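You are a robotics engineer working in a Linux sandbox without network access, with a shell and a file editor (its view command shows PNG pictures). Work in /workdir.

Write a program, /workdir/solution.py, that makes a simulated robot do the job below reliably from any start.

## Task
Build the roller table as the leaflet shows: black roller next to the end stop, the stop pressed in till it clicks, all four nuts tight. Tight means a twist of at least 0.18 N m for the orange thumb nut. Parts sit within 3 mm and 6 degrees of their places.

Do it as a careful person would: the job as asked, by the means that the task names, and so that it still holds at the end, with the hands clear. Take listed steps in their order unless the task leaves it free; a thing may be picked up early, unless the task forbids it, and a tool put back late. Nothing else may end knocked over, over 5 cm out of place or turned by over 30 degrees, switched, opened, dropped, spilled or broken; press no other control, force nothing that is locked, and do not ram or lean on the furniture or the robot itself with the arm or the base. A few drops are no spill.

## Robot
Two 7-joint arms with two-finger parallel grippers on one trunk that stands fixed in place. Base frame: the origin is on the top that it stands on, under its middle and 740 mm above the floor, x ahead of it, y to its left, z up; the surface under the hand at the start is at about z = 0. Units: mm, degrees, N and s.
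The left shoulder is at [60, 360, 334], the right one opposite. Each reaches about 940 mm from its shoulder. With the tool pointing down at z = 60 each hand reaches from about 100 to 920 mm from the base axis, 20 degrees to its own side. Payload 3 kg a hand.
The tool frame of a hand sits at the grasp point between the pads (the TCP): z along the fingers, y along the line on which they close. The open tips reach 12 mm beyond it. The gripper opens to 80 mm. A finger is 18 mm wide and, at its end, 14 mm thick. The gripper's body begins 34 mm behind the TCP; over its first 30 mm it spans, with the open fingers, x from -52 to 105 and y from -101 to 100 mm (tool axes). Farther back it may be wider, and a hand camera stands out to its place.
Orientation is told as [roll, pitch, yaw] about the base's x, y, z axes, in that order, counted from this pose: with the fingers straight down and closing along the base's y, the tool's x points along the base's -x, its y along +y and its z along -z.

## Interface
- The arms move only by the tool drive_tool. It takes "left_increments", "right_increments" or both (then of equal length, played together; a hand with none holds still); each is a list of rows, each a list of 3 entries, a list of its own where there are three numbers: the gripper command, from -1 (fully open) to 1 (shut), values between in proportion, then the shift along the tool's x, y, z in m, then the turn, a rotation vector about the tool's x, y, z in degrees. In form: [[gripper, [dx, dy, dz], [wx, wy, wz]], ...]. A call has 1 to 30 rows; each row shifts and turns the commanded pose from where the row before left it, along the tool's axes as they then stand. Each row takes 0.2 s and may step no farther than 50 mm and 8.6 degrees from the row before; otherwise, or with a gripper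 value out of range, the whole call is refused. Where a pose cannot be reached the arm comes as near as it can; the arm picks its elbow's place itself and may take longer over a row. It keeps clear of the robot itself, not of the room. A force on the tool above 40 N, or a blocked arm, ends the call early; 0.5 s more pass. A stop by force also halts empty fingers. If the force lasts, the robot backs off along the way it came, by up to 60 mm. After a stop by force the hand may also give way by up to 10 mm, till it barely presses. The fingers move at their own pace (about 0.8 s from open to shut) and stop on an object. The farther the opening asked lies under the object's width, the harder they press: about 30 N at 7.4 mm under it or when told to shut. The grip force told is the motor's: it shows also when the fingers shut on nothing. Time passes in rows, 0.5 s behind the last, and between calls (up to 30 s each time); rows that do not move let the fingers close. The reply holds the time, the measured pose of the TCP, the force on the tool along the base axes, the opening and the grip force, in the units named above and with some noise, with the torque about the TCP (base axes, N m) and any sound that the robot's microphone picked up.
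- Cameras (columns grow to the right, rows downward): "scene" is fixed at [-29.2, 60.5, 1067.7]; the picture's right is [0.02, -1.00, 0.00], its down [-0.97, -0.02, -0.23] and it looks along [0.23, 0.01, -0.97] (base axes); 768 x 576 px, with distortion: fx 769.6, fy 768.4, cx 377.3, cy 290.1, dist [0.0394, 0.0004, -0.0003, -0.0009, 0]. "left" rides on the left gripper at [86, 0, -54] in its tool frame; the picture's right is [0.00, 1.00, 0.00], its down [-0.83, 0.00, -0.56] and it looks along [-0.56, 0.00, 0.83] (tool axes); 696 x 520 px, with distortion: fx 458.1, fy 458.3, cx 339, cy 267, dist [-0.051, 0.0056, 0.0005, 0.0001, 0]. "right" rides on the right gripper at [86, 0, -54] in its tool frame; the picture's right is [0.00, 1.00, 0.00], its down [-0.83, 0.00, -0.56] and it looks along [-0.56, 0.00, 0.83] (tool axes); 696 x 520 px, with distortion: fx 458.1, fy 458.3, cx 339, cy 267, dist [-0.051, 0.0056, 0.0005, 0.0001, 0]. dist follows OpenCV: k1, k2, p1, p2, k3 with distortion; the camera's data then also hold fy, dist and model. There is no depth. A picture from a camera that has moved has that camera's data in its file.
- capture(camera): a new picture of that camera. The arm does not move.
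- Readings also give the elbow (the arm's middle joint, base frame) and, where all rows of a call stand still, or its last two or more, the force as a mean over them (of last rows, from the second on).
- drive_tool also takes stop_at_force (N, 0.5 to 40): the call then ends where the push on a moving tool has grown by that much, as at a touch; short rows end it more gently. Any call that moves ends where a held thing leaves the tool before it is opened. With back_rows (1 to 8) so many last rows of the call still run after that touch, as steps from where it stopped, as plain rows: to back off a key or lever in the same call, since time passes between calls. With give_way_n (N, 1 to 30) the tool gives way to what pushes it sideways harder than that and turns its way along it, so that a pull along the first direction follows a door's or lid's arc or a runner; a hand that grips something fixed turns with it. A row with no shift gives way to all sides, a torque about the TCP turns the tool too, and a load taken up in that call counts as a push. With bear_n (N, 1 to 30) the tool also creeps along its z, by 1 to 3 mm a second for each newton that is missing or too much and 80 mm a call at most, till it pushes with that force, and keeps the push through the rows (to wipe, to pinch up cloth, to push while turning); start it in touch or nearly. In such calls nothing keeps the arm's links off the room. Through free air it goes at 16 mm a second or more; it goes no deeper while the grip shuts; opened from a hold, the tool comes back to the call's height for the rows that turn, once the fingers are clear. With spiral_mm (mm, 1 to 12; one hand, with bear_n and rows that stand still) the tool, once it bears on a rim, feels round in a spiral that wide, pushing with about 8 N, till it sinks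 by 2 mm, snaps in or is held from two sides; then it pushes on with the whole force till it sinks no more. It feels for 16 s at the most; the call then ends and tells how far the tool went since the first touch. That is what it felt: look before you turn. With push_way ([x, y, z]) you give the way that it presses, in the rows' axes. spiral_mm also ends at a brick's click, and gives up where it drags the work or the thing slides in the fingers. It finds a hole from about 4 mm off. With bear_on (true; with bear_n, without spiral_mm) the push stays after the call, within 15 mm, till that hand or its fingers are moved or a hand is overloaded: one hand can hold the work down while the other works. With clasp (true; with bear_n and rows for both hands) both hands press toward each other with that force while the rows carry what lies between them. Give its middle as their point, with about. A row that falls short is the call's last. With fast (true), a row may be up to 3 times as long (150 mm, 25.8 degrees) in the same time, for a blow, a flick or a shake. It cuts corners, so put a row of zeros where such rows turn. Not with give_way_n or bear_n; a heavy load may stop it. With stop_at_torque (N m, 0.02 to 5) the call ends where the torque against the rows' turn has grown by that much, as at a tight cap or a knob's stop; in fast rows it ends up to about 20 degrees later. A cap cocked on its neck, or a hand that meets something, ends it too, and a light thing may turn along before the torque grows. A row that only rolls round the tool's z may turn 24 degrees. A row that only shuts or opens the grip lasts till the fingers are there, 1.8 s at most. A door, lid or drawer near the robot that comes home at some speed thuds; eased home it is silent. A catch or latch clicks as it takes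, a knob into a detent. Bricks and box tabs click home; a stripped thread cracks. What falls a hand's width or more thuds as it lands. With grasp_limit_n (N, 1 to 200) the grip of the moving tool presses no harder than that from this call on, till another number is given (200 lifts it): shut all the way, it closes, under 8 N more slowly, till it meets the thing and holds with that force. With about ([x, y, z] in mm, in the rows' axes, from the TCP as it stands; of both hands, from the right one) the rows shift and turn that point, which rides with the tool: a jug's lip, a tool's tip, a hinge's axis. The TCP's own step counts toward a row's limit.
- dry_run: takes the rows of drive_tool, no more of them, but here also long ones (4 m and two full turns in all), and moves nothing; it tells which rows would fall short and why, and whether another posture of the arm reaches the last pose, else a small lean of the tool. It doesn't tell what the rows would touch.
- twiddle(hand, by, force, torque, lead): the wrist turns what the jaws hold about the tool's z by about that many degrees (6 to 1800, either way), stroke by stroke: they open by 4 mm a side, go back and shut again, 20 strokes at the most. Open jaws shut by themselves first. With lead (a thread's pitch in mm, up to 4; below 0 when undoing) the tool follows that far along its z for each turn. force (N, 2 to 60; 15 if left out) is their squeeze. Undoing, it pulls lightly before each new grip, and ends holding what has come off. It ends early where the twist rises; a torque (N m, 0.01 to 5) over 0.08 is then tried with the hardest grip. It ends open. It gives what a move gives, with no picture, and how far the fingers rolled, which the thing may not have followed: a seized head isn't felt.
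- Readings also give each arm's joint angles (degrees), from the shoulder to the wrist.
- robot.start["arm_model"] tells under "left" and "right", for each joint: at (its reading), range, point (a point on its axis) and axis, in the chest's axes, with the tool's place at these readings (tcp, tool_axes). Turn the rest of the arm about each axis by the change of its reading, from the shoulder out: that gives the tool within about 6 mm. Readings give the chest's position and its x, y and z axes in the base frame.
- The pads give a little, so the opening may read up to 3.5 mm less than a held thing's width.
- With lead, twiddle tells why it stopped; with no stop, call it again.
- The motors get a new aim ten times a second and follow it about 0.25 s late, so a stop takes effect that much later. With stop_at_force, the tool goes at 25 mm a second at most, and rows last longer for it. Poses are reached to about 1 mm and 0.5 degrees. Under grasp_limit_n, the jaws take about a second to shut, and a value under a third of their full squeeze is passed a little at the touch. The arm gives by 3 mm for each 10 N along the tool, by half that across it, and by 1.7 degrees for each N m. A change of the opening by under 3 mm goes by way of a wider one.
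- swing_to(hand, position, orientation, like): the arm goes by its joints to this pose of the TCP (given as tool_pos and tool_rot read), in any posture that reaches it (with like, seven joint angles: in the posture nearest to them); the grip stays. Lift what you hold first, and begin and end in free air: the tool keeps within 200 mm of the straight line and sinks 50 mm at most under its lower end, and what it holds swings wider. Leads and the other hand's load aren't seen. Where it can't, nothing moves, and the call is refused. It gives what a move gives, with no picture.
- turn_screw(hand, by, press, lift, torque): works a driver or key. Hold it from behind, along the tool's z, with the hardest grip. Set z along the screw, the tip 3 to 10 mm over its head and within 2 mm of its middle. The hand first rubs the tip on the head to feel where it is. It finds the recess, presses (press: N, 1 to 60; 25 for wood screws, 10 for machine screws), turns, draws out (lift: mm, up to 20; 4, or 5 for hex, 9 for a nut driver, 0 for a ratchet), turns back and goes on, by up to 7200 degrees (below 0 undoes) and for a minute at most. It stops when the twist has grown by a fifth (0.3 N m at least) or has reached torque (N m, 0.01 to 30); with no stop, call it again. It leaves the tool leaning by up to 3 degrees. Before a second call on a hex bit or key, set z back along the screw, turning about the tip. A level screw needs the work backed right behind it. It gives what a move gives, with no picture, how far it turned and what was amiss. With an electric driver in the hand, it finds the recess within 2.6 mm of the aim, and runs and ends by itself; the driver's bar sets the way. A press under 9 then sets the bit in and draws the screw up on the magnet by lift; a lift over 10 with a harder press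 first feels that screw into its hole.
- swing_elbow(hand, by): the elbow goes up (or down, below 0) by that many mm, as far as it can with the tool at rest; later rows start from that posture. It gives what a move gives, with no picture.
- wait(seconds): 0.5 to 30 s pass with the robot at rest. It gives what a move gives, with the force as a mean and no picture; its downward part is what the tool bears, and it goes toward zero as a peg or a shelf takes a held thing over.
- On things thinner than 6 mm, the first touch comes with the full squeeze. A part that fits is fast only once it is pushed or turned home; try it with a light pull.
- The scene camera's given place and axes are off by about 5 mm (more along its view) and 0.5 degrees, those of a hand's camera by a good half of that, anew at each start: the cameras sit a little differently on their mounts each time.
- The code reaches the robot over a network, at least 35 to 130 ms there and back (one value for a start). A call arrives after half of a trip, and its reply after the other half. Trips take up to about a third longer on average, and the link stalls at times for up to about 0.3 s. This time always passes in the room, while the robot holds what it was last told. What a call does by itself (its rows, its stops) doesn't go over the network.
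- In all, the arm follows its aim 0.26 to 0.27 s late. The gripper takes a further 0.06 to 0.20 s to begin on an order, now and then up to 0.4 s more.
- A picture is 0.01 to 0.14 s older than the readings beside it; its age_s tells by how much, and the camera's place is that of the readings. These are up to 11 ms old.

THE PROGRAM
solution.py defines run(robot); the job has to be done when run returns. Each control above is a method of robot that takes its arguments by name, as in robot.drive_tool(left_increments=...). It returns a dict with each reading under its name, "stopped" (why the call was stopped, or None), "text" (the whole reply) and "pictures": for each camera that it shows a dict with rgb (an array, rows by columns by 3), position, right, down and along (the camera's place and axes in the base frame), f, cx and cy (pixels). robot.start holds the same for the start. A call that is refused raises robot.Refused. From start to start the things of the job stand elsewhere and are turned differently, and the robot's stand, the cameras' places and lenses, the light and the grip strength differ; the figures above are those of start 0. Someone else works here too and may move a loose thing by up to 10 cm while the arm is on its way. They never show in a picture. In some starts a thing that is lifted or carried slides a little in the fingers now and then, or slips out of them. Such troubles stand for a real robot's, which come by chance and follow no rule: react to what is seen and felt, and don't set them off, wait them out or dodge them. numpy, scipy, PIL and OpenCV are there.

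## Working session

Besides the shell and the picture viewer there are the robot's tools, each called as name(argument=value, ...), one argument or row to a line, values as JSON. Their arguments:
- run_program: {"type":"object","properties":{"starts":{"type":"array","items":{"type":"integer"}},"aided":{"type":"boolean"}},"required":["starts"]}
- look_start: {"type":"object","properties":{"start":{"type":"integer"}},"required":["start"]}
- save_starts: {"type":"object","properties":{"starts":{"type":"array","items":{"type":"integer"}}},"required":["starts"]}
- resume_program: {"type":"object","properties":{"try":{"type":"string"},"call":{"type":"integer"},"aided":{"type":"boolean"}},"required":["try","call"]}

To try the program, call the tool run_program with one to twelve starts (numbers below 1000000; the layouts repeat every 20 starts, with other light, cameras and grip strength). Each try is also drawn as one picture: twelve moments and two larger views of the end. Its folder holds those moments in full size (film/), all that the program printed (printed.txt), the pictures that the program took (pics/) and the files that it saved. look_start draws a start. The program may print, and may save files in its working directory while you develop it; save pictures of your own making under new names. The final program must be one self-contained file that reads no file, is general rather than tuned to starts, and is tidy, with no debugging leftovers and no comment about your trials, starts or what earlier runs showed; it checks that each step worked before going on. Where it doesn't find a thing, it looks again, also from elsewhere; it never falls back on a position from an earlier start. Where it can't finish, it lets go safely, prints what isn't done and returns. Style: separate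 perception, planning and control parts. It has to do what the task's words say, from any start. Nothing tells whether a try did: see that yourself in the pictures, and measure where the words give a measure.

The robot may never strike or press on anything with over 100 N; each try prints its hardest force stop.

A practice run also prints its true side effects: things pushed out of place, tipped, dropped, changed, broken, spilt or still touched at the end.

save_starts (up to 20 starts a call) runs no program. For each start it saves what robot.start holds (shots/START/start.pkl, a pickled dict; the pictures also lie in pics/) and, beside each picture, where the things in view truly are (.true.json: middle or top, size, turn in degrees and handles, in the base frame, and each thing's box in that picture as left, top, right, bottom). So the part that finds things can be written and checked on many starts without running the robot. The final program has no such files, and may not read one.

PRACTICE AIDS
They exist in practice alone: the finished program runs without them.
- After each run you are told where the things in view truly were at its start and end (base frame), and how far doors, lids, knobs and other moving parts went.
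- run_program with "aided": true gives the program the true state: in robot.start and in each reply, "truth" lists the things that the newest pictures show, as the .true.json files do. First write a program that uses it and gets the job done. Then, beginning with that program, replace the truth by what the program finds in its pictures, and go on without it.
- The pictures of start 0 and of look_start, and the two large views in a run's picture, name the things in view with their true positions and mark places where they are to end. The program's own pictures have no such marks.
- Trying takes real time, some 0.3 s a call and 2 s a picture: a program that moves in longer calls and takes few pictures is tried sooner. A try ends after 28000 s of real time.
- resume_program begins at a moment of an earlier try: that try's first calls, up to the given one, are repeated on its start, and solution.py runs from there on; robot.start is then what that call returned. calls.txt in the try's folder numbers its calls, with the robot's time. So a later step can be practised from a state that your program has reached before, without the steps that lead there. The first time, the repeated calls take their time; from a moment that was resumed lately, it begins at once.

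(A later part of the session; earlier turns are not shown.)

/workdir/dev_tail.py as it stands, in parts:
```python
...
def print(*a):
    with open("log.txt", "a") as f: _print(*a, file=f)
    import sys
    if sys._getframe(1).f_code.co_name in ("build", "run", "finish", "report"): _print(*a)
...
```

```bash
cd /workdir; cat src/p3_see.py | tail -n +331
```

```text
def confirmed(shape, result, views, others, support=0.55):
    """Tells whether a fit's edges and the paint inside them bear it out."""
    vivid = 0.35 if result.support > 0.65 else 1.0      # within clear edges, glare may pale the paint
    shares = [paint_share(Thing(shape, result.place), view, others, vivid) for view in views]
    shares = [share for share in shares if share is not None]
    return result.count >= 25 and result.support > support and bool(shares) and np.mean(shares) > 0.5


def level_spread(shape, shift, yaw):
    """The spread of a fit in which a part stays level; a long part's heading is the better known."""
    return shift, shift, 0, 0, 0, yaw * {NUT: 0, RAIL: 0.27}.get(shape, 1)


def find_parts(view, shape, others):
    """All parts of one shape that the view shows in good order on a board, apart from the known other things."""
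    if shape in ROLLERS:
        seeds = roller_seeds(view, 19)
    else:
        patches = blobs(view, shape.paint, BOARD_TOP + 1.3 * shape.rest, 150, 2500 if shape is NUT else 12000)
        seeds = [box_round(points)[0] for points in patches]
    found = []
    for seed in seeds:
        seed, known = raised(seed, BOARD_TOP + shape.rest - seed[2, 3]), [*others, *found]
        if view.shows(seed[None, :3, 3], known)[0] and clearance(seed[None, :3, 3], known) > 8:
            guesses = [seed @ spin(Z, yaw) for yaw in range(0, 180, 15 if shape is STOP else 180)]
            result = best_fit(shape, guesses, [view], level_spread(shape, 8, 8), known)
            if confirmed(shape, result, [view], known) and clearance(result.place[None, :3, 3], known) > 8:
                found.append(Thing(shape, result.place))
    return found


def lookalike(view, place, others):
    """Tells whether a seeming roller is but the leaflet's print, or a known thing that runs the same way."""
    behind, shown = view.ground(view.project(apply(place, np.outer(range(-30, 31, 5), X))), 15), True
    for thing in others:
        if thing.shape in (LEAFLET, FOOT) or abs(thing.place[:3, 0] @ place[:3, 0]) > 0.85:
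            shown &= view.shows(behind, [thing], -5 if thing.shape in ROLLERS else 0.9)
    return np.mean(shown) < 0.35


def suspects(view, shape, others):
    """Rough poses, the likeliest first, at which a view from above may show a part that is not yet known."""
    if shape not in ROLLERS:
        patches = blobs(view, shape.paint, 20, 90, 12000, others)
        patches += [np.vstack(patches)] if patches and shape is RAIL else []
        size = {NUT: 28, STOP: 55, RAIL: 245}[shape]
        rated = [(1 - abs(np.log(length / size)), seed) for seed, length in map(box_round, patches)]
        return distinct([seed for seed in rated if seed[0] > (0.8 if shape is RAIL else 0.3)], 25, 3)
    rated = []
    for height in (19, 50):
        for seed in roller_seeds(view, height):
            result = fit(shape, raised(seed, height), [view], (7, 5, 14, 0, 20, 6))
            if not lookalike(view, result.place, others):
                rated.append((result.score * (paint_share(Thing(shape, result.place), view) or 0), result.place))
    return distinct([seed for seed in rated if seed[0] > 0.25], 25, 2)


# The rolls, pitches and yaws in which a fallen part is looked for, and the leeway round each of them.
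TUMBLES = {NUT: ([0], range(10, 180, 20), range(0, 360, 24), (12, 12, 0)),
           STOP: (range(0, 180, 30), (-25, 0, 25, 90), range(0, 180, 20), (15, 13, 10)),
           RAIL: (range(0, 180, 30), range(-16, 17, 4), (-4, 0, 4), (15, 2.5, 2.5)),
           **dict.fromkeys(ROLLERS, ([0], range(-48, 49, 16), range(-24, 25, 12), (0, 9, 7)))}


def find_stray(shape, seed, views, others):
    """The part that lies, turned in any way, along the first view's sight to a rough pose; or None.

    The first view helps to measure it only where there are too few others.
    """
    *angles, swing = TUMBLES[shape]
    eye, views = views[0].place[:3, 3], views[len(views) > 3:]
    sight, seed = (eye - seed[:3, 3]) / (eye[2] - seed[2, 3]), at(*seed[:3, 3], yaw_of(seed))
    turns = [spin(Z, yaw) @ spin(Y, pitch) @ spin(X, roll) for roll, pitch, yaw in itertools.product(*angles)]
    places = [pose((height - seed[2, 3]) * sight) @ seed @ turned for height in range(6, 80, 7) for turned in turns]
    body = np.vstack([apply(place, 0.85 * shape.skin[::2, 0]) for place in places])
    merit = -len(views) * (gaps_from(body, others) < -4).reshape(len(places), -1).mean(1)
    for view in views:
        painted = has_paint(view.colours(view.project(body).reshape(len(places), -1, 2)), shape.paint)
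        merit += ((painted - 0.6) * view.shows(body, others).reshape(len(places), -1)).mean(1)
    places, spread = [places[i] for i in np.argsort(-merit)[:160]], np.r_[25 if shape is RAIL else 7, 7, 7, swing]

    def sunk(place):
        return max(0, -1.5 - gaps_from(apply(place, shape.skin[:, 0]), others).min())

    for free, keep, weight in (((1, 1, 1, 0, 0, 0), 50, 0.01), ((0, 0, 0, 1, 1, 1), 30, 0.02), (1 / 3, 8, 0.04)):
        rough = [coarse_fit(shape, place, views, spread * free, others, 40) for place in places]
        places = [place for place, _ in sorted(rough, key=lambda result: weight * sunk(result[0]) - result[1])[:keep]]
    places = [fit(shape, place, views, spread / 3, others).place for place in places]
    fits = [fit(shape, place, views, spread / 5, others) for place in places]
    best = max(fits, key=lambda result: (result.score - 0.25 - 0.05 * sunk(result.place)) * result.count)
    if sunk(best.place) > 3 or not confirmed(shape, best, views, others, 0.6):
        return None
    turns = shape.likes if shape.round is None else [spin(shape.round, angle) for angle in range(360)]
    place = max((best.place @ turned for turned in turns), key=lambda place: place[2, 2] - abs(place[2, 1]))
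    level = fit(shape, at(*place[:3, 3], yaw_of(place)), views, (1, 1, 1, 0, 0, 0.5), others)
    return Thing(shape, level.place if place[2, 2] > 0.98 and level.score > best.score - 0.03 else place, True)


def find_frame(view, others=()):
    """The frame's pose, searched for round every green patch that could be its socket."""
    fits = [best_fit(FRAME, [at(*points.mean(0)[:2], 0, yaw) @ pose(-SOCKET_X * X) for yaw in range(0, 360, 6)],
                     [view], (12, 14, 0, 0, 0, 3), others, least=150)
            for points in blobs(view, "green", 36, 300, 6000)]
    fits = [fit(FRAME, f.place, [view], (3, 3, 5, 0, 0, 0.5), others) for f in fits if f.count > 100]
    best = max(fits, key=lambda f: f.support * f.count, default=None)
    return at(*best.place[:2, 3], 0, yaw_of(best.place)) if best and best.support > 0.5 else None


def find_leaflet(views, others, known=None):
    """The leaflet, searched for along the longest straight edges on the table and where it was seen before."""
    seeds = []
    for view, yaw in itertools.product(views, range(-135, -44, 3)):
        grid, (across, _) = ground_edges(view, 4, yaw, 3.0)
        seeds += strongest(ndimage.uniform_filter1d(ndimage.maximum_filter1d(across, 2, axis=0), 70, axis=1),
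                           grid, yaw, (7, 70))
    seeds = [seed for seed in seeds if clearance(raised(seed[1], 10)[None, :3, 3], others) > 30]
    guesses = [place @ pose(slide * X) for place in distinct(seeds, 50, 14) for slide in range(-180, 181, 60)]
    places = [best_fit(LEAFLET, guesses, views, (32, 8, 0, 0, 0, 3), others, least=90).place] if guesses else []
    fits = [fit(LEAFLET, place @ pose(columns * COLUMN * X), views, (10, 5, 0, 0, 0, 1.5), others)
            for place in places + ([known.place] if known else []) for columns in range(-2, 3)]
    best = max(fits, key=lambda result: (result.score - 0.4) * result.count, default=None)
    return Thing(LEAFLET, best.place) if best and best.count > 90 and best.support > 0.5 else known


def gaps_from(points, things):
    """Each point's distance from the table and the things."""
    return np.min([points[:, 2], *(thing.shape.gaps(apply(inv(thing.place), points)) for thing in things)], axis=0)


def clearance(points, things):
    """The least distance of any of the points from any of the things."""
    return min((thing.shape.gaps(apply(inv(thing.place), points)).min() for thing in things), default=np.inf)


def find_in_hand(view, load):
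    """The held part's pose in the tool's axes; the farther it seems to have slid, the plainer that must be."""
    shape, guess = load.shape, view.tool @ load.place
    pitch = 0.6 if shape is RAIL else 2.2
    spread = np.array((1.6, 0.6, 1.2, 0, pitch, 0.3))
    starts = [nudged(guess, (x, 0, z, 0, 2 * pitch * k, 0))
              for x in (0, -3, 3) for z in (0, 2, -2, -4, -6) for k in (0, -1, 1, -2, 2)]
    rough = sorted((coarse_fit(shape, start, [view], spread) for start in starts), key=lambda result: -result[1])
    fits = [fit(shape, place, [view], spread / 2) for place, _ in rough[:10]]
    fits += [fit(shape, guess, [view], spread), fit(shape, guess, [view], spread * (1, 1, 0, 0, 0, 1))]
    best = max(fits, key=lambda f: f.score - 0.03 * norm(change_between(guess, f.place) * (0.5, 0, 1, 0, 1 / pitch, 0)))
    return inv(view.tool) @ best.place if best.support > 0.4 else load.place


class Scene:
    """What stands where, as last seen."""

    def __init__(self, shoulders):
        self.posts = [Thing(STAND, np.eye(4)), *(Thing(FOOT, at(x, y, 0)) for x, y, _ in shoulders)]
        self.frame = self.leaflet = None
        self.seats = [Seat(shape, place) for shape, place in STEPS]
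        self.loose = []
        self.fixtures = [Thing(BOUNDS, np.eye(4))]      # also the boards, and what holds the parts on them
        self.spots = []         # parts as they could be set down

    @property
    def built(self):
        return [seat.part for seat in self.seats if seat.part]

    def next_seat(self):
        return next((seat for seat in self.seats if not (seat.part and seat.fast)), None)

    def things(self, without=None):
        everything = (*self.posts, self.frame, self.leaflet, *self.built, *self.loose)
        return [thing for thing in everything if thing and thing is not without]

    @contextlib.contextmanager
    def lacking(self, part):
        """The scene as it will be once a loose part has been taken up."""
        self.loose.remove(part)
        yield
        self.loose.append(part)

    def parts(self, shape):
        return [part for part in self.loose if part.shape is shape]

    def missing(self):
        """The kinds of part of which fewer are known than the open seats need."""
        needed = [seat.shape for seat in self.seats if not seat.part]
        return [shape for shape in dict.fromkeys(needed) if len(self.parts(shape)) < needed.count(shape)]

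    def add_parts(self, view):
        """Notes the parts that a view shows as they were laid out, and what they lie on."""
        for shape in sorted(self.missing(), key=lambda shape: shape in ROLLERS):
            for part in find_parts(view, shape, self.things()):
                self.loose.append(part)
                foot = raised(part.place, -shape.rest)
                if shape is RAIL:
                    self.add_board(foot if foot[0, 1] > 0 else foot @ spin(Z, 180))
                elif shape is not NUT:
                    self.fixtures.append(Thing(POCKET if shape is STOP else CRADLE, foot))
                    self.spots += [Thing(kind, part.place) for kind in ROLLERS if shape in ROLLERS]

    def add_board(self, strip):
        """Notes a board by the strip along its far edge on which a rail lies, and the room there and beyond it."""
        self.fixtures.append(Thing(BOARD, strip @ pose(-RAIL_ON_BOARD * Y)))
        for line in (strip, strip @ at(0, 75, -BOARD_TOP), strip @ at(0, 150, -BOARD_TOP)):
            self.spots.append(Thing(RAIL, raised(line, RAIL.rest)))
            self.spots += [Thing(NUT, line @ at(x, 0, NUT.rest)) for x in range(-80, 81, 40)]
            self.spots += [Thing(STOP, line @ at(x, 0, STOP.rest, yaw)) for x in (-80, 80) for yaw in (0, 90)]

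    def free_spots(self, part):
        """Free places in which a part would lie still, the nearest first."""
        spots = [spot.place for spot in self.spots
                 if spot.shape is part.shape and clearance(spot.points, self.things(part)) > 10]
        return sorted(spots, key=lambda spot: norm(spot[:3, 3] - part.middle))

    def take_stock(self, view):
        """Follows the frame in a view from above, and forgets the parts that are no longer where they were."""
        if not self.track_frame(view):
            place = find_frame(view)
            if place is not None:
                self.move_frame(place)
        seat = self.next_seat()
        if seat.hand and view.shows(Thing(seat.shape, self.frame.place @ seat.place).points, self.posts).all():
            self.check_seat(seat, view)
        for part in [part for part in self.loose if view.shows(part.points, self.posts).all()]:
            self.refit(part, view, 2)

    def note_upside_down(self, seat):
        """Counts the part in a seat as a loose one that has to be turned over."""
        self.loose.append(Thing(seat.shape, seat.part.place @ spin(Y, 180), astray=True, sided=True))
        seat.part = seat.hand = None

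    def move_frame(self, place):
        shift = place @ inv(self.frame.place)
        for thing in (self.frame, *self.built):
            thing.place = shift @ thing.place

    def track_frame(self, view, *in_front):
        """Follows the frame where it has moved a little; tells whether it was found."""
        for spread, least in (((2.5, 2.5, 0, 0, 0, 0.8), 10), ((8, 8, 0, 0, 0, 3), 30)):
            result = fit(FRAME, self.frame.place, [view], spread, [*self.built, *in_front])
            if result.count >= least and result.support > 0.55:
                self.move_frame(result.place)
                return True
        return False

    def refit(self, part, view, shift):
        """Measures a loose part anew, unless it is hidden; forgets it, and tells so, if it is not there."""
        shape, others = part.shape, self.things(part)
        result = fit(shape, part.place, [view], level_spread(shape, shift, shift) if part.level else (1, 1, 1, 0, 0, 0),
                     others)
        if confirmed(shape, result, [view], others, 0.45 if part.astray else 0.55):
            part.place = result.place
        elif result.count >= 25:
            self.loose.remove(part)
        return part in self.loose

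    def check_seat(self, seat, view):
        """Notes, and tells, whether the view shows a part in the seat."""
        seat.part = None
        others = [self.frame, *self.built]
        for height in (THREAD, 0) if seat.shape is NUT else (0,):
            place = raised(self.frame.place @ seat.place, height)
            result = fit(seat.shape, place, [view], (2.5, 2.5, 0, 0, 0, 0.6 * (seat.shape is RAIL)), others)
            if confirmed(seat.shape, result, [view], others, 0.4) and norm(change_between(place, result.place)) < 3:
                seat.part = Thing(seat.shape, place)
        return seat.part is not None
```

run_program(
  starts=[27,28,29,30,31,32,33,34,35,36,37,38],
)

```text
start 27: the program ran to its end; ended at 1103 s after 512 calls; force stops 0; side effects: none; picture: runs/032_start27/film.png
truly, at the start (base frame, mm): roller table frame middle [265.0, 136.0, 36.0], turned -98.0 degrees; silver roller middle [248.0, 413.0, 21.0], turned -89.0 degrees; silver roller middle [249.0, 349.0, 21.0], turned -89.0 degrees; silver roller middle [230.0, -76.0, 21.0], turned -90.0 degrees; black brake roller middle [230.0, -136.0, 21.0], turned -90.0 degrees; purple guide rail middle [314.0, 446.0, 14.0], turned -89.0 degrees; purple guide rail middle [329.0, -176.0, 14.0], turned -90.0 degrees; orange thumb nut middle [205.0, -231.0, 16.0], turned -90.0 degrees; orange thumb nut middle [205.0, -286.0, 16.0], turned -90.0 degrees; orange thumb nut middle [261.0, -231.0, 16.0], turned -90.0 degrees; orange thumb nut middle [261.0, -286.0, 16.0], turned -90.0 degrees; pink end stop middle [233.0, -182.0, 33.0], turned -90.0 degrees; leaflet middle [533.0, 97.0, 133.0], turned -93.0 degrees
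truly, at the end (base frame, mm): roller table frame middle [263.0, 132.0, 36.0], turned -98.0 degrees; silver roller middle [278.0, 245.0, 41.0], turned -97.0 degrees; silver roller middle [272.0, 205.0, 41.0], turned -98.0 degrees; silver roller middle [268.0, 166.0, 41.0], turned -98.0 degrees; silver roller middle [262.0, 126.0, 41.0], turned -98.0 degrees; silver roller middle [256.0, 87.0, 41.0], turned -98.0 degrees; black brake roller middle [251.0, 47.0, 41.0], turned -98.0 degrees; purple guide rail middle [308.0, 140.0, 56.0], turned -98.0 degrees; purple guide rail middle [222.0, 152.0, 56.0], turned -97.0 degrees; orange thumb nut middle [319.0, 219.0, 69.0], turned -117.0 degrees; orange thumb nut middle [210.0, 72.0, 69.0], turned -107.0 degrees; orange thumb nut middle [298.0, 61.0, 69.0], turned -105.0 degrees; orange thumb nut middle [232.0, 231.0, 69.0], turned -46.0 degrees; pink end stop middle [246.0, 5.0, 55.0], turned -98.0 degrees; left parts board of the roller table middle [248.0, 443.0, 8.0], turned -89.0 degrees; green cloth middle [458.0, -706.0, 15.0]
nut: the nut slipped out of the fingers
The roller table is built.

start 28: the program ran to its end; ended at 1072 s after 506 calls; force stops 0; side effects: none; picture: runs/032_start28/film.png
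truly, at the start (base frame, mm): roller table frame middle [296.0, 133.0, 36.0], turned -104.0 degrees; silver roller middle [252.0, 547.0, 21.0], turned -86.0 degrees; silver roller middle [256.0, 484.0, 21.0], turned -86.0 degrees; silver roller middle [260.0, 420.0, 21.0], turned -86.0 degrees; silver roller middle [264.0, 356.0, 21.0], turned -86.0 degrees; silver roller middle [230.0, -76.0, 21.0], turned -90.0 degrees; black brake roller middle [230.0, -136.0, 21.0], turned -90.0 degrees; purple guide rail middle [324.0, 456.0, 14.0], turned -86.0 degrees; purple guide rail middle [329.0, -176.0, 14.0], turned -90.0 degrees; orange thumb nut middle [205.0, -231.0, 16.0], turned -90.0 degrees; orange thumb nut middle [205.0, -286.0, 16.0], turned -90.0 degrees; orange thumb nut middle [261.0, -231.0, 16.0], turned -90.0 degrees; orange thumb nut middle [261.0, -286.0, 16.0], turned -90.0 degrees; pink end stop middle [233.0, -182.0, 33.0], turned -90.0 degrees; leaflet middle [517.0, 216.0, 133.0], turned -88.0 degrees; left parts board of the roller table middle [258.0, 452.0, 8.0], turned -86.0 degrees
truly, at the end (base frame, mm): roller table frame middle [293.0, 127.0, 36.0], turned -103.0 degrees; silver roller middle [319.0, 238.0, 41.0], turned -103.0 degrees; silver roller middle [310.0, 199.0, 41.0], turned -103.0 degrees; silver roller middle [301.0, 160.0, 41.0], turned -103.0 degrees; silver roller middle [292.0, 121.0, 41.0], turned -103.0 degrees; silver roller middle [282.0, 83.0, 41.0], turned -103.0 degrees; black brake roller middle [273.0, 44.0, 41.0], turned -103.0 degrees; purple guide rail middle [253.0, 150.0, 56.0], turned 77.0 degrees; purple guide rail middle [339.0, 130.0, 56.0], turned -103.0 degrees; orange thumb nut middle [358.0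, 208.0, 69.0], turned -150.0 degrees; orange thumb nut middle [272.0, 229.0, 69.0], turned -118.0 degrees; orange thumb nut middle [321.0, 53.0, 69.0], turned -118.0 degrees; orange thumb nut middle [235.0, 73.0, 69.0], turned -118.0 degrees; pink end stop middle [264.0, 2.0, 55.0], turned -104.0 degrees; left parts board of the roller table middle [258.0, 451.0, 8.0], turned -86.0 degrees; green cloth middle [458.0, -706.0, 15.0]
The roller table is built.

start 29: the program ran to its end; ended at 1135 s after 546 calls; force stops 0; side effects: none; picture: runs/032_start29/film.png
truly, at the start (base frame, mm): roller table frame middle [272.0, 133.0, 36.0], turned -79.0 degrees; silver roller middle [300.0, 553.0, 21.0], turned -93.0 degrees; silver roller middle [297.0, 489.0, 21.0], turned -93.0 degrees; silver roller middle [294.0, 425.0, 21.0], turned -93.0 degrees; silver roller middle [291.0, 361.0, 21.0], turned -93.0 degrees; silver roller middle [230.0, -76.0, 21.0], turned -90.0 degrees; black brake roller middle [230.0, -136.0, 21.0], turned -90.0 degrees; purple guide rail middle [361.0, 454.0, 14.0], turned -93.0 degrees; purple guide rail middle [329.0, -176.0, 14.0], turned -90.0 degrees; orange thumb nut middle [205.0, -231.0, 16.0], turned -90.0 degrees; orange thumb nut middle [205.0, -286.0, 16.0], turned -90.0 degrees; orange thumb nut middle [261.0, -231.0, 16.0], turned -90.0 degrees; orange thumb nut middle [261.0, -286.0, 16.0], turned -90.0 degrees; pink end stop middle [233.0, -182.0, 33.0], turned -90.0 degrees; leaflet middle [508.0, 17.0, 133.0], turned -98.0 degrees; right parts board of the roller table middle [263.0, -176.0, 8.0], turned -90.0 degrees
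truly, at the end (base frame, mm): roller table frame middle [270.0, 129.0, 36.0], turned -79.0 degrees; silver roller middle [249.0, 241.0, 41.0], turned -79.0 degrees; silver roller middle [257.0, 202.0, 41.0], turned -79.0 degrees; silver roller middle [263.0, 163.0, 41.0], turned -79.0 degrees; silver roller middle [271.0, 124.0, 41.0], turned -79.0 degrees; silver roller middle [278.0, 84.0, 41.0], turned -79.0 degrees; black brake roller middle [286.0, 45.0, 41.0], turned -79.0 degrees; purple guide rail middle [311.0, 152.0, 56.0], turned -79.0 degrees; purple guide rail middle [224.0, 135.0, 56.0], turned -79.0 degrees; orange thumb nut middle [296.0, 230.0, 69.0], turned -54.0 degrees; orange thumb nut middle [209.0, 213.0, 69.0], turned -1.0 degrees; orange thumb nut middle [326.0, 73.0, 69.0], turned -86.0 degrees; orange thumb nut middle [239.0, 56.0, 69.0], turned -1.0 degrees; pink end stop middle [294.0, 4.0, 55.0], turned -79.0 degrees; left parts board of the roller table middle [295.0, 455.0, 8.0], turned -93.0 degrees; green cloth middle [458.0, -706.0, 15.0]
rail: the rail does not show in its place
nut: the nut is no longer where it was
The roller table is built.

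start 30: the program ran to its end; ended at 1160 s after 570 calls; force stops 0; side effects: none; picture: runs/032_start30/film.png
truly, at the start (base frame, mm): roller table frame middle [258.0, 140.0, 36.0], turned -93.0 degrees; silver roller middle [273.0, 545.0, 21.0], turned -96.0 degrees; silver roller middle [266.0, 482.0, 21.0], turned -96.0 degrees; silver roller middle [259.0, 418.0, 21.0], turned -96.0 degrees; silver roller middle [252.0, 355.0, 21.0], turned -96.0 degrees; silver roller middle [230.0, -76.0, 21.0], turned -90.0 degrees; black brake roller middle [230.0, -136.0, 21.0], turned -90.0 degrees; purple guide rail middle [328.0, 443.0, 14.0], turned -96.0 degrees; purple guide rail middle [329.0, -176.0, 14.0], turned -90.0 degrees; orange thumb nut middle [205.0, -231.0, 16.0], turned -90.0 degrees; orange thumb nut middle [205.0, -286.0, 16.0], turned -90.0 degrees; orange thumb nut middle [261.0, -231.0, 16.0], turned -90.0 degrees; orange thumb nut middle [261.0, -286.0, 16.0], turned -90.0 degrees; pink end stop middle [233.0, -182.0, 33.0], turned -90.0 degrees; leaflet middle [514.0, 212.0, 133.0], turned -86.0 degrees; second window handle middle [779.0, -394.0, 607.0], turned to 0.0 degrees (shut 0.0, open 90.0)
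truly, at the end (base frame, mm): roller table frame middle [258.0, 133.0, 36.0], turned -94.0 degrees; silver roller middle [266.0, 247.0, 41.0], turned -94.0 degrees; silver roller middle [264.0, 207.0, 41.0], turned -94.0 degrees; silver roller middle [261.0, 167.0, 41.0], turned -94.0 degrees; silver roller middle [257.0, 127.0, 41.0], turned -94.0 degrees; silver roller middle [253.0, 87.0, 41.0], turned -94.0 degrees; black brake roller middle [251.0, 47.0, 41.0], turned -94.0 degrees; purple guide rail middle [302.0, 143.0, 56.0], turned -94.0 degrees; purple guide rail middle [215.0, 150.0, 56.0], turned -94.0 degrees; orange thumb nut middle [309.0, 224.0, 69.0], turned -137.0 degrees; orange thumb nut middle [209.0, 71.0, 69.0], turned -122.0 degrees; orange thumb nut middle [297.0, 64.0, 69.0], turned -125.0 degrees; orange thumb nut middle [221.0, 230.0, 69.0], turned -128.0 degrees; pink end stop middle [248.0, 6.0, 55.0], turned -94.0 degrees; left parts board of the roller table middle [263.0, 452.0, 8.0], turned -96.0 degrees; green cloth middle [458.0, -706.0, 15.0]
truly, parts that move: second window handle turns from 0 (shut) to 90 (open) degrees: 0 at the start, 0 to 0 on the way, 0 at the end
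nut: the nut is no longer on its stud
The roller table is built.

start 31: the program ran to its end; ended at 1051 s after 512 calls; force stops 0; side effects: none; picture: runs/032_start31/film.png
truly, at the start (base frame, mm): roller table frame middle [303.0, 131.0, 36.0], turned -98.0 degrees; silver roller middle [262.0, 555.0, 21.0], turned -85.0 degrees; silver roller middle [267.0, 491.0, 21.0], turned -85.0 degrees; silver roller middle [273.0, 427.0, 21.0], turned -85.0 degrees; silver roller middle [279.0, 364.0, 21.0], turned -85.0 degrees; silver roller middle [230.0, -76.0, 21.0], turned -90.0 degrees; black brake roller middle [230.0, -136.0, 21.0], turned -90.0 degrees; purple guide rail middle [336.0, 465.0, 14.0], turned -85.0 degrees; purple guide rail middle [329.0, -176.0, 14.0], turned -90.0 degrees; orange thumb nut middle [205.0, -231.0, 16.0], turned -90.0 degrees; orange thumb nut middle [205.0, -286.0, 16.0], turned -90.0 degrees; orange thumb nut middle [261.0, -231.0, 16.0], turned -90.0 degrees; orange thumb nut middle [261.0, -286.0, 16.0], turned -90.0 degrees; pink end stop middle [233.0, -182.0, 33.0], turned -90.0 degrees; leaflet middle [543.0, 140.0, 133.0], turned -93.0 degrees; right parts board of the roller table middle [263.0, -176.0, 8.0], turned -90.0 degrees
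truly, at the end (base frame, mm): roller table frame middle [301.0, 127.0, 36.0], turned -98.0 degrees; silver roller middle [318.0, 240.0, 41.0], turned -98.0 degrees; silver roller middle [313.0, 200.0, 41.0], turned -98.0 degrees; silver roller middle [307.0, 161.0, 41.0], turned -98.0 degrees; silver roller middle [301.0, 121.0, 41.0], turned -98.0 degrees; silver roller middle [295.0, 82.0, 41.0], turned -98.0 degrees; black brake roller middle [290.0, 42.0, 41.0], turned -98.0 degrees; purple guide rail middle [261.0, 147.0, 56.0], turned -98.0 degrees; purple guide rail middle [347.0, 135.0, 56.0], turned -98.0 degrees; orange thumb nut middle [358.0, 214.0, 69.0], turned -114.0 degrees; orange thumb nut middle [271.0, 226.0, 69.0], turned -123.0 degrees; orange thumb nut middle [336.0, 55.0, 69.0], turned -113.0 degrees; orange thumb nut middle [249.0, 68.0, 69.0], turned -115.0 degrees; pink end stop middle [283.0, 0.0, 55.0], turned -98.0 degrees; left parts board of the roller table middle [270.0, 458.0, 8.0], turned -85.0 degrees; green cloth middle [458.0, -706.0, 15.0]
rail: the rail is no longer where it was
The roller table is built.

start 32: the program ran to its end; ended at 1070 s after 505 calls; force stops 0; side effects: none; picture: runs/032_start32/film.png
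truly, at the start (base frame, mm): roller table frame middle [280.0, 127.0, 36.0], turned -85.0 degrees; silver roller middle [251.0, 480.0, 21.0], turned -76.0 degrees; silver roller middle [266.0, 417.0, 21.0], turned -76.0 degrees; silver roller middle [281.0, 355.0, 21.0], turned -76.0 degrees; silver roller middle [230.0, -76.0, 21.0], turned -90.0 degrees; black brake roller middle [230.0, -136.0, 21.0], turned -90.0 degrees; purple guide rail middle [322.0, 464.0, 14.0], turned -76.0 degrees; purple guide rail middle [329.0, -176.0, 14.0], turned -90.0 degrees; orange thumb nut middle [205.0, -231.0, 16.0], turned -90.0 degrees; orange thumb nut middle [205.0, -286.0, 16.0], turned -90.0 degrees; orange thumb nut middle [261.0, -231.0, 16.0], turned -90.0 degrees; orange thumb nut middle [261.0, -286.0, 16.0], turned -90.0 degrees; pink end stop middle [233.0, -182.0, 33.0], turned -90.0 degrees; leaflet middle [504.0, 232.0, 133.0], turned -93.0 degrees; right parts board of the roller table middle [263.0, -176.0, 8.0], turned -90.0 degrees; left parts board of the roller table middle [258.0, 448.0, 8.0], turned -76.0 degrees
truly, at the end (base frame, mm): roller table frame middle [280.0, 125.0, 36.0], turned -85.0 degrees; silver roller middle [269.0, 238.0, 41.0], turned -85.0 degrees; silver roller middle [274.0, 198.0, 41.0], turned -85.0 degrees; silver roller middle [276.0, 158.0, 41.0], turned -85.0 degrees; silver roller middle [280.0, 119.0, 41.0], turned -85.0 degrees; silver roller middle [284.0, 79.0, 41.0], turned -85.0 degrees; black brake roller middle [288.0, 39.0, 41.0], turned -85.0 degrees; purple guide rail middle [235.0, 135.0, 56.0], turned -85.0 degrees; purple guide rail middle [323.0, 143.0, 56.0], turned -85.0 degrees; orange thumb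 nut middle [316.0, 222.0, 69.0], turned -114.0 degrees; orange thumb nut middle [228.0, 215.0, 69.0], turned -123.0 degrees; orange thumb nut middle [329.0, 63.0, 69.0], turned -108.0 degrees; orange thumb nut middle [242.0, 55.0, 69.0], turned -116.0 degrees; pink end stop middle [291.0, -3.0, 55.0], turned -85.0 degrees; left parts board of the roller table middle [258.0, 449.0, 8.0], turned -76.0 degrees; green cloth middle [458.0, -706.0, 15.0]
truly, parts that move: second window handle turns from 0 (shut) to 90 (open) degrees: 0 at the start, 0 to 0 on the way, 0 at the end
nut: the nut is no longer where it was
The roller table is built.

start 33: the program ran to its end; ended at 5 s after 3 calls; force stops 0; side effects: none; picture: runs/032_start33/film.png
truly, at the start (base frame, mm): roller table frame middle [296.0, 140.0, 36.0], turned -87.0 degrees; silver roller middle [263.0, 540.0, 21.0], turned -90.0 degrees; silver roller middle [263.0, 476.0, 21.0], turned -90.0 degrees; silver roller middle [263.0, 412.0, 21.0], turned -90.0 degrees; silver roller middle [263.0, 348.0, 21.0], turned -90.0 degrees; silver roller middle [230.0, -76.0, 21.0], turned -90.0 degrees; black brake roller middle [230.0, -136.0, 21.0], turned -90.0 degrees; purple guide rail middle [329.0, 444.0, 14.0], turned -90.0 degrees; purple guide rail middle [329.0, -176.0, 14.0], turned -90.0 degrees; orange thumb nut middle [205.0, -231.0, 16.0], turned -90.0 degrees; orange thumb nut middle [205.0, -286.0, 16.0], turned -90.0 degrees; orange thumb nut middle [261.0, -231.0, 16.0], turned -90.0 degrees; orange thumb nut middle [261.0, -286.0, 16.0], turned -90.0 degrees; pink end stop middle [233.0, -182.0, 33.0], turned -90.0 degrees; leaflet middle [541.0, 139.0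, 133.0], turned -91.0 degrees; left parts board of the roller table middle [263.0, 444.0, 8.0], turned -90.0 degrees
truly, at the end (base frame, mm): roller table frame middle [296.0, 140.0, 36.0], turned -87.0 degrees; silver roller middle [263.0, 540.0, 21.0], turned -90.0 degrees; silver roller middle [263.0, 476.0, 21.0], turned -90.0 degrees; silver roller middle [263.0, 412.0, 21.0], turned -90.0 degrees; silver roller middle [263.0, 348.0, 21.0], turned -90.0 degrees; silver roller middle [230.0, -76.0, 21.0], turned -90.0 degrees; black brake roller middle [230.0, -136.0, 21.0], turned -90.0 degrees; purple guide rail middle [329.0, 444.0, 14.0], turned -90.0 degrees; purple guide rail middle [329.0, -176.0, 14.0], turned -90.0 degrees; orange thumb nut middle [205.0, -231.0, 16.0], turned -90.0 degrees; orange thumb nut middle [205.0, -286.0, 16.0], turned -90.0 degrees; orange thumb nut middle [261.0, -231.0, 16.0], turned -90.0 degrees; orange thumb nut middle [261.0, -286.0, 16.0], turned -90.0 degrees; pink end stop middle [233.0, -182.0, 33.0], turned -90.0 degrees; left parts board of the roller table middle [263.0, 444.0, 8.0], turned -90.0 degrees; leaflet middle [541.0, 139.0, 133.0], turned -91.0 degrees
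Giving up: the right hand has no clear way
Could not draw back: the right hand has no clear way
Not done: end stop, black roller, silver roller, silver roller, silver roller, silver roller, silver roller, rail, rail, nut, nut, nut, nut

start 34: the program ran to its end; ended at 1069 s after 502 calls; force stops 0; side effects: none; picture: runs/032_start34/film.png
truly, at the start (base frame, mm): roller table frame middle [278.0, 133.0, 36.0], turned -86.0 degrees; silver roller middle [259.0, 546.0, 21.0], turned -91.0 degrees; silver roller middle [258.0, 482.0, 21.0], turned -91.0 degrees; silver roller middle [257.0, 418.0, 21.0], turned -91.0 degrees; silver roller middle [257.0, 354.0, 21.0], turned -91.0 degrees; silver roller middle [230.0, -76.0, 21.0], turned -90.0 degrees; black brake roller middle [230.0, -136.0, 21.0], turned -90.0 degrees; purple guide rail middle [324.0, 449.0, 14.0], turned -91.0 degrees; purple guide rail middle [329.0, -176.0, 14.0], turned -90.0 degrees; orange thumb nut middle [205.0, -231.0, 16.0], turned -90.0 degrees; orange thumb nut middle [261.0, -231.0, 16.0], turned -90.0 degrees; orange thumb nut middle [261.0, -286.0, 16.0], turned -90.0 degrees; pink end stop middle [233.0, -182.0, 33.0], turned -90.0 degrees; leaflet middle [513.0, 247.0, 133.0], turned -98.0 degrees; right parts board of the roller table middle [263.0, -176.0, 8.0], turned -90.0 degrees
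truly, at the end (base frame, mm): roller table frame middle [278.0, 132.0, 36.0], turned -86.0 degrees; silver roller middle [270.0, 246.0, 41.0], turned -86.0 degrees; silver roller middle [277.0, 166.0, 41.0], turned -86.0 degrees; silver roller middle [278.0, 126.0, 41.0], turned -86.0 degrees; silver roller middle [273.0, 206.0, 41.0], turned -86.0 degrees; silver roller middle [280.0, 86.0, 41.0], turned -86.0 degrees; black brake roller middle [284.0, 46.0, 41.0], turned -86.0 degrees; purple guide rail middle [321.0, 150.0, 56.0], turned -86.0 degrees; purple guide rail middle [234.0, 144.0, 56.0], turned -86.0 degrees; orange thumb nut middle [316.0, 229.0, 69.0], turned -116.0 degrees; orange thumb nut middle [228.0, 223.0, 69.0], turned -125.0 degrees; orange thumb nut middle [326.0, 69.0, 69.0], turned -107.0 degrees; orange thumb nut middle [238.0, 64.0, 69.0], turned -119.0 degrees; pink end stop middle [286.0, 4.0, 55.0], turned -86.0 degrees; left parts board of the roller table middle [258.0, 451.0, 8.0], turned -91.0 degrees; green cloth middle [458.0, -706.0, 15.0]
nut: the fingers have no good hold on the nut
The roller table is built.

start 35: the program ran to its end; ended at 1121 s after 561 calls; force stops 0; side effects: none; picture: runs/032_start35/film.png
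truly, at the start (base frame, mm): roller table frame middle [256.0, 130.0, 36.0], turned -88.0 degrees; silver roller middle [283.0, 488.0, 21.0], turned -96.0 degrees; silver roller middle [276.0, 425.0, 21.0], turned -96.0 degrees; silver roller middle [269.0, 361.0, 21.0], turned -96.0 degrees; silver roller middle [230.0, -76.0, 21.0], turned -90.0 degrees; black brake roller middle [230.0, -136.0, 21.0], turned -90.0 degrees; purple guide rail middle [345.0, 449.0, 14.0], turned -96.0 degrees; purple guide rail middle [329.0, -176.0, 14.0], turned -90.0 degrees; orange thumb nut middle [205.0, -231.0, 16.0], turned -90.0 degrees; orange thumb nut middle [205.0, -286.0, 16.0], turned -90.0 degrees; orange thumb nut middle [261.0, -231.0, 16.0], turned -90.0 degrees; orange thumb nut middle [261.0, -286.0, 16.0], turned -90.0 degrees; pink end stop middle [233.0, -182.0, 33.0], turned -90.0 degrees; leaflet middle [551.0, 137.0, 133.0], turned -101.0 degrees; right parts board of the roller table middle [263.0, -176.0, 8.0], turned -90.0 degrees
truly, at the end (base frame, mm): roller table frame middle [257.0, 125.0, 36.0], turned -88.0 degrees; silver roller middle [254.0, 238.0, 41.0], turned -88.0 degrees; silver roller middle [255.0, 198.0, 41.0], turned 92.0 degrees; silver roller middle [256.0, 159.0, 41.0], turned -88.0 degrees; silver roller middle [258.0, 119.0, 41.0], turned -88.0 degrees; silver roller middle [258.0, 79.0, 41.0], turned -88.0 degrees; black brake roller middle [259.0, 39.0, 41.0], turned -88.0 degrees; purple guide rail middle [301.0, 140.0, 56.0], turned -88.0 degrees; purple guide rail middle [213.0, 137.0, 56.0], turned -88.0 degrees; orange thumb nut middle [298.0, 220.0, 69.0], turned -122.0 degrees; orange thumb nut middle [216.0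, 57.0, 69.0], turned -130.0 degrees; orange thumb nut middle [303.0, 60.0, 69.0], turned -139.0 degrees; orange thumb nut middle [210.0, 217.0, 69.0], turned -123.0 degrees; pink end stop middle [262.0, -3.0, 55.0], turned -88.0 degrees; left parts board of the roller table middle [280.0, 457.0, 8.0], turned -96.0 degrees; green cloth middle [458.0, -706.0, 15.0]
nut: the nut is no longer on its stud
The roller table is built.

start 36: the program ran to its end; ended at 1166 s after 558 calls; force stops 1, the hardest at 40 N; side effects: none; picture: runs/032_start36/film.png
truly, at the start (base frame, mm): roller table frame middle [297.0, 127.0, 36.0], turned -97.0 degrees; silver roller middle [255.0, 418.0, 21.0], turned -87.0 degrees; silver roller middle [259.0, 354.0, 21.0], turned -87.0 degrees; silver roller middle [230.0, -76.0, 21.0], turned -90.0 degrees; black brake roller middle [230.0, -136.0, 21.0], turned -90.0 degrees; purple guide rail middle [320.0, 453.0, 14.0], turned -87.0 degrees; purple guide rail middle [329.0, -176.0, 14.0], turned -90.0 degrees; orange thumb nut middle [205.0, -231.0, 16.0], turned -90.0 degrees; orange thumb nut middle [205.0, -286.0, 16.0], turned -90.0 degrees; orange thumb nut middle [261.0, -231.0, 16.0], turned -90.0 degrees; orange thumb nut middle [261.0, -286.0, 16.0], turned -90.0 degrees; pink end stop middle [233.0, -182.0, 33.0], turned -90.0 degrees; leaflet middle [546.0, 113.0, 133.0], turned -96.0 degrees; left parts board of the roller table middle [254.0, 450.0, 8.0], turned -87.0 degrees
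truly, at the end (base frame, mm): roller table frame middle [293.0, 122.0, 36.0], turned -97.0 degrees; silver roller middle [307.0, 236.0, 41.0], turned -97.0 degrees; silver roller middle [303.0, 195.0, 41.0], turned -97.0 degrees; silver roller middle [297.0, 156.0, 41.0], turned -97.0 degrees; silver roller middle [292.0, 117.0, 41.0], turned -97.0 degrees; silver roller middle [287.0, 77.0, 41.0], turned -97.0 degrees; black brake roller middle [283.0, 37.0, 41.0], turned -97.0 degrees; purple guide rail middle [251.0, 142.0, 56.0], turned -97.0 degrees; purple guide rail middle [339.0, 130.0, 56.0], turned -97.0 degrees; orange thumb nut middle [349.0, 210.0, 69.0], turned -132.0 degrees; orange thumb nut middle [262.0, 221.0, 69.0], turned -129.0 degrees; orange thumb nut middle [329.0, 51.0, 69.0], turned -128.0 degrees; orange thumb nut middle [241.0, 63.0, 69.0], turned -126.0 degrees; pink end stop middle [277.0, -5.0, 55.0], turned -97.0 degrees; left parts board of the roller table middle [254.0, 450.0, 8.0], turned -87.0 degrees; green cloth middle [458.0, -706.0, 15.0]
silver roller: the fingers have no good hold on the silver roller
rail: the rail slipped out of the fingers
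The roller table is built.

start 37: the program ran to its end; ended at 988 s after 469 calls; force stops 0; side effects: none; picture: runs/032_start37/film.png
truly, at the start (base frame, mm): roller table frame middle [273.0, 133.0, 36.0], turned -99.0 degrees; silver roller middle [276.0, 544.0, 21.0], turned -91.0 degrees; silver roller middle [276.0, 480.0, 21.0], turned -91.0 degrees; silver roller middle [275.0, 416.0, 21.0], turned -91.0 degrees; silver roller middle [274.0, 352.0, 21.0], turned -91.0 degrees; silver roller middle [230.0, -76.0, 21.0], turned -90.0 degrees; black brake roller middle [230.0, -136.0, 21.0], turned -90.0 degrees; purple guide rail middle [341.0, 447.0, 14.0], turned -91.0 degrees; purple guide rail middle [329.0, -176.0, 14.0], turned -90.0 degrees; orange thumb nut middle [205.0, -231.0, 16.0], turned -90.0 degrees; orange thumb nut middle [205.0, -286.0, 16.0], turned -90.0 degrees; orange thumb nut middle [261.0, -231.0, 16.0], turned -90.0 degrees; orange thumb nut middle [261.0, -286.0, 16.0], turned -90.0 degrees; pink end stop middle [233.0, -182.0, 33.0], turned -90.0 degrees; leaflet middle [552.0, 133.0, 133.0], turned -98.0 degrees; right parts board of the roller table middle [263.0, -176.0, 8.0], turned -90.0 degrees
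truly, at the end (base frame, mm): roller table frame middle [270.0, 130.0, 36.0], turned -98.0 degrees; silver roller middle [287.0, 242.0, 41.0], turned -98.0 degrees; silver roller middle [279.0, 203.0, 41.0], turned -98.0 degrees; silver roller middle [274.0, 163.0, 41.0], turned -98.0 degrees; silver roller middle [269.0, 124.0, 41.0], turned -98.0 degrees; silver roller middle [263.0, 84.0, 41.0], turned -98.0 degrees; black brake roller middle [258.0, 45.0, 41.0], turned -98.0 degrees; purple guide rail middle [315.0, 138.0, 56.0], turned -98.0 degrees; purple guide rail middle [228.0, 149.0, 56.0], turned -98.0 degrees; orange thumb nut middle [326.0, 216.0, 69.0], turned -114.0 degrees; orange thumb nut middle [217.0, 70.0, 69.0], turned -111.0 degrees; orange thumb nut middle [304.0, 58.0, 69.0], turned -134.0 degrees; orange thumb nut middle [239.0, 229.0, 69.0], turned -115.0 degrees; pink end stop middle [252.0, 3.0, 55.0], turned -98.0 degrees; left parts board of the roller table middle [275.0, 449.0, 8.0], turned -91.0 degrees; green cloth middle [458.0, -706.0, 15.0]
silver roller: the right hand was stopped on its way
The roller table is built.

start 38: the program ran to its end; ended at 1018 s after 487 calls; force stops 0; side effects: none; picture: runs/032_start38/film.png
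truly, at the start (base frame, mm): roller table frame middle [275.0, 141.0, 36.0], turned -91.0 degrees; silver roller middle [272.0, 556.0, 21.0], turned -87.0 degrees; silver roller middle [276.0, 492.0, 21.0], turned -87.0 degrees; silver roller middle [280.0, 428.0, 21.0], turned -87.0 degrees; silver roller middle [284.0, 364.0, 21.0], turned -87.0 degrees; silver roller middle [237.0, -76.0, 21.0], turned -91.0 degrees; black brake roller middle [236.0, -136.0, 21.0], turned -91.0 degrees; purple guide rail middle [344.0, 464.0, 14.0], turned -87.0 degrees; purple guide rail middle [334.0, -177.0, 14.0], turned -91.0 degrees; orange thumb nut middle [210.0, -230.0, 16.0], turned -91.0 degrees; orange thumb nut middle [209.0, -285.0, 16.0], turned -91.0 degrees; orange thumb nut middle [266.0, -231.0, 16.0], turned -91.0 degrees; orange thumb nut middle [265.0, -286.0, 16.0], turned -91.0 degrees; pink end stop middle [238.0, -182.0, 33.0], turned -91.0 degrees; leaflet middle [551.0, 85.0, 133.0], turned -103.0 degrees
truly, at the end (base frame, mm): roller table frame middle [273.0, 136.0, 36.0], turned -91.0 degrees; silver roller middle [277.0, 250.0, 41.0], turned -91.0 degrees; silver roller middle [275.0, 210.0, 41.0], turned -91.0 degrees; silver roller middle [274.0, 170.0, 41.0], turned -91.0 degrees; silver roller middle [274.0, 130.0, 41.0], turned -91.0 degrees; silver roller middle [272.0, 91.0, 41.0], turned -91.0 degrees; black brake roller middle [272.0, 50.0, 41.0], turned -91.0 degrees; purple guide rail middle [318.0, 148.0, 56.0], turned -91.0 degrees; purple guide rail middle [230.0, 152.0, 56.0], turned -91.0 degrees; orange thumb nut middle [320.0, 229.0, 69.0], turned -115.0 degrees; orange thumb nut middle [228.0, 71.0, 69.0], turned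 -112.0 degrees; orange thumb nut middle [316.0, 69.0, 69.0], turned -117.0 degrees; orange thumb nut middle [232.0, 231.0, 69.0], turned -140.0 degrees; pink end stop middle [270.0, 8.0, 55.0], turned -92.0 degrees; left parts board of the roller table middle [278.0, 460.0, 8.0], turned -87.0 degrees; green cloth middle [458.0, -706.0, 15.0]
The roller table is built.
```

```bash
cd /workdir; cat runs/032_start33/log.txt | cut -c1-250; python - <<'E'
import pickle,glob
for s in range(20):
    d=pickle.load(open(f'shots/{s}/start.pkl','rb'))
    print(s,d['left_tool_pos'],d['left_tool_rot'],d['right_tool_pos'],d['right_tool_rot'])
E
cat lg.sh sm2.py nuts.py
```

```text
#1 1.2 drive l3  [475.4, 243.1, 339.8] [0.0, 0.0, 0.0] F [0.9, 0.3, 0.1] T -0.01 gap 80.1 q [15.0, 139.0, 11.0]  
#2 2.2 drive r2  [665.4, -193.7, 340.9] [0.0, 0.0, 0.0] F [0.5, 0.3, 0.1] T 0.0 gap 79.9 q [4.0, 100.0, 16.0]  
Giving up: the right hand has no clear way
#3 5.2 drive l12  [380.1, 540.4, 339.6] [-0.1, 34.2, -0.1] F [-0.6, -0.1, 0.0] T -0.01 gap 80.1 q [-5.0, 129.0, -19.0]  
Could not draw back: the right hand has no clear way
Not done: end stop, black roller, silver roller, silver roller, silver roller, silver roller, silver roller, rail, rail, nut, nut, nut, nut
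0 [623.5, 306.7, 292.0] [0.0, 0.0, 0.0] [494.8, -261.8, 274.4] [0.0, 0.0, 0.0]
1 [526.7, 172.2, 329.0] [0.0, 0.0, 0.0] [527.7, -199.3, 331.7] [0.0, 0.0, 0.0]
2 [494.3, 262.9, 257.9] [0.0, 0.0, 0.0] [558.9, -288.1, 341.4] [0.0, 0.0, 0.0]
3 [483.0, 272.5, 350.3] [0.0, 0.0, 0.0] [474.9, -233.4, 284.5] [0.0, 0.0, 0.0]
4 [509.6, 231.7, 252.6] [0.0, 0.0, 0.0] [597.4, -287.3, 309.9] [0.0, 0.0, 0.0]
5 [587.8, 314.6, 311.6] [0.0, 0.0, 0.0] [490.2, -229.0, 343.7] [0.0, 0.0, 0.0]
6 [611.8, 309.6, 333.6] [0.0, 0.0, 0.0] [661.0, -215.6, 270.7] [0.0, 0.0, 0.0]
7 [638.6, 229.3, 274.1] [0.0, 0.0, 0.1] [562.2, -202.2, 323.2] [0.0, 0.0, 0.0]
8 [506.3, 223.8, 263.9] [0.0, 0.0, 0.0] [491.0, -175.8, 327.8] [0.0, 0.0, 0.0]
9 [483.9, 239.3, 264.0] [0.0, 0.0, 0.0] [556.5, -205.0, 277.0] [0.0, 0.0, 0.0]
10 [599.5, 264.2, 327.2] [0.0, 0.0, 0.0] [636.0, -240.7, 263.7] [0.0, 0.0, 0.0]
11 [608.6, 229.9, 342.0] [0.0, 0.0, 0.0] [618.6, -224.0, 359.5] [0.0, 0.0, 0.1]
12 [628.0, 253.2, 277.5] [0.0, 0.0, 0.0] [562.5, -256.8, 252.3] [0.0, 0.0, 0.0]
13 [495.4, 260.4, 276.3] [0.0, 0.0, 0.0] [564.9, -277.3, 256.4] [0.0, 0.0, 0.0]
14 [599.3, 313.5, 322.8] [0.0, 0.0, 0.0] [566.1, -234.4, 324.9] [0.0, 0.0, 0.0]
15 [505.1, 241.5, 257.9] [0.0, 0.0, 0.0] [610.8, -302.6, 287.1] [0.0, 0.0, 0.0]
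16 [501.7, 183.7, 347.1] [0.0, 0.0, 0.0] [520.1, -207.2, 271.4] [0.0, 0.0, 0.0]
17 [558.2, 263.8, 272.0] [0.0, 0.0, 0.0] [540.4, -247.9, 260.4] [0.0, 0.0, 0.0]
18 [535.9, 225.4, 328.5] [0.0, 0.0, 0.0] [524.5, -176.5, 289.5] [0.0, 0.0, 0.0]
19 [649.6, 228.6, 324.2] [0.0, 0.0, 0.0] [527.4, -241.5, 326.2] [0.0, 0.0, 0.0]
#!/bin/bash
# lg.sh run from_call to_call
awk -v a=$2 -v b=$3 '/^#[0-9]+/{n=substr($1,2)+0} n>=a && n<=b' runs/$1/log.txt | sed -e "s/, /,/g; s/{'stop_at_force': \([0-9]*\)}/f\1/; s/ drive / /; s/\.0\([],]\)/\1/g; s/changed by//; s/find_in_hand/hand/; s/track_frame frame/frame/; s/ roller//; s/ (left)//; s/ (right)//" | cut -c1-${4:-200}
import sys,re
for d in sys.argv[1:]:
    print('#####',d); line=''; n=0; first=False
    for l in open(f'runs/{d}/log.txt'):
        l=l.rstrip()
        m=re.match(r'#(\d+)',l)
        if m: n=m.group(1)
        if l.startswith('== build_in') or l.startswith('== tighten') or l.startswith('== recover'):
            print(line); line=f'{n} '+l[3:].replace('build_in ','').replace(' roller','')[:8]; last=None
        elif l.startswith('   plan') and 'None' not in l:
            t=eval(l[8:l.rindex(')')+1]); line+=f' {t[1][0].upper()} t{t[5][1]:.0f} x{t[4][0]:.0f} l{t[7]}'
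        elif l.startswith('== insert'): first=True
        elif l.startswith('   fit find_in_hand') and first:
            v=eval(l[l.index('['):l.index(']')+1]); line+=f' hand({v[0]:.1f},{v[1]:.1f},{v[2]:.1f},{v[4]:.0f}|{l.split()[-2]})'; first=False
        elif l.startswith('   height'):
            if l!=last: line+=f' h{float(l.split()[1]):.1f}'
            last=l
        elif l.startswith('   fit track_frame') and 'recover' not in line:
            v=eval(l[l.index('['):l.index(']')+1]); s=float(l.split()[-2]); c=int(l.split()[-1])
            if max(map(abs,v))>1 or s<.6 or c<60: line+=f' fr({v[0]:.1f},{v[1]:.1f},{v[5]:.1f}|{s},{c})'
        elif l.startswith('   straddle'): line+=l[2:]
        elif re.match('[a-zA-Z]',l): line+=f' !{n} '+l.split(': ')[-1].replace('the ','')
    print(line)
import re,sys
for run in sys.argv[1:]:
    on=False
    for l in open(f'runs/{run}/log.txt'):
        if l.startswith('== '):
            on=l.startswith('== tighten'); 
            if on: print('\n',run,'TIGHTEN',end=' ')
        m=re.match(r'#(\d+) \S+ (\w+) [lr](\d+) (.*?)\[.*?, .*?, (.*?)\] \[.*?, .*?, (.*?)\] F .* T (\S+) gap (\S+) q \[.*?\](.*)',l)
        if not(on and m): continue
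        n,kind,rows,opt,z,yaw,T,gap,rest=m.groups()
        if 'torque' in opt: print(f'|z{z} g{gap}'+(f' STOP {yaw}:{T}' if 'row' in rest else ''),end=' ')
        elif float(gap)<27 and kind=='wait': print(f'{float(T)*100:.0f}',end=',')
        elif float(gap)<27 and rows!='1': print(f'({float(T)*100:.0f})',end='')
        if 'heard' in l: print(rest,end='')
print()
```

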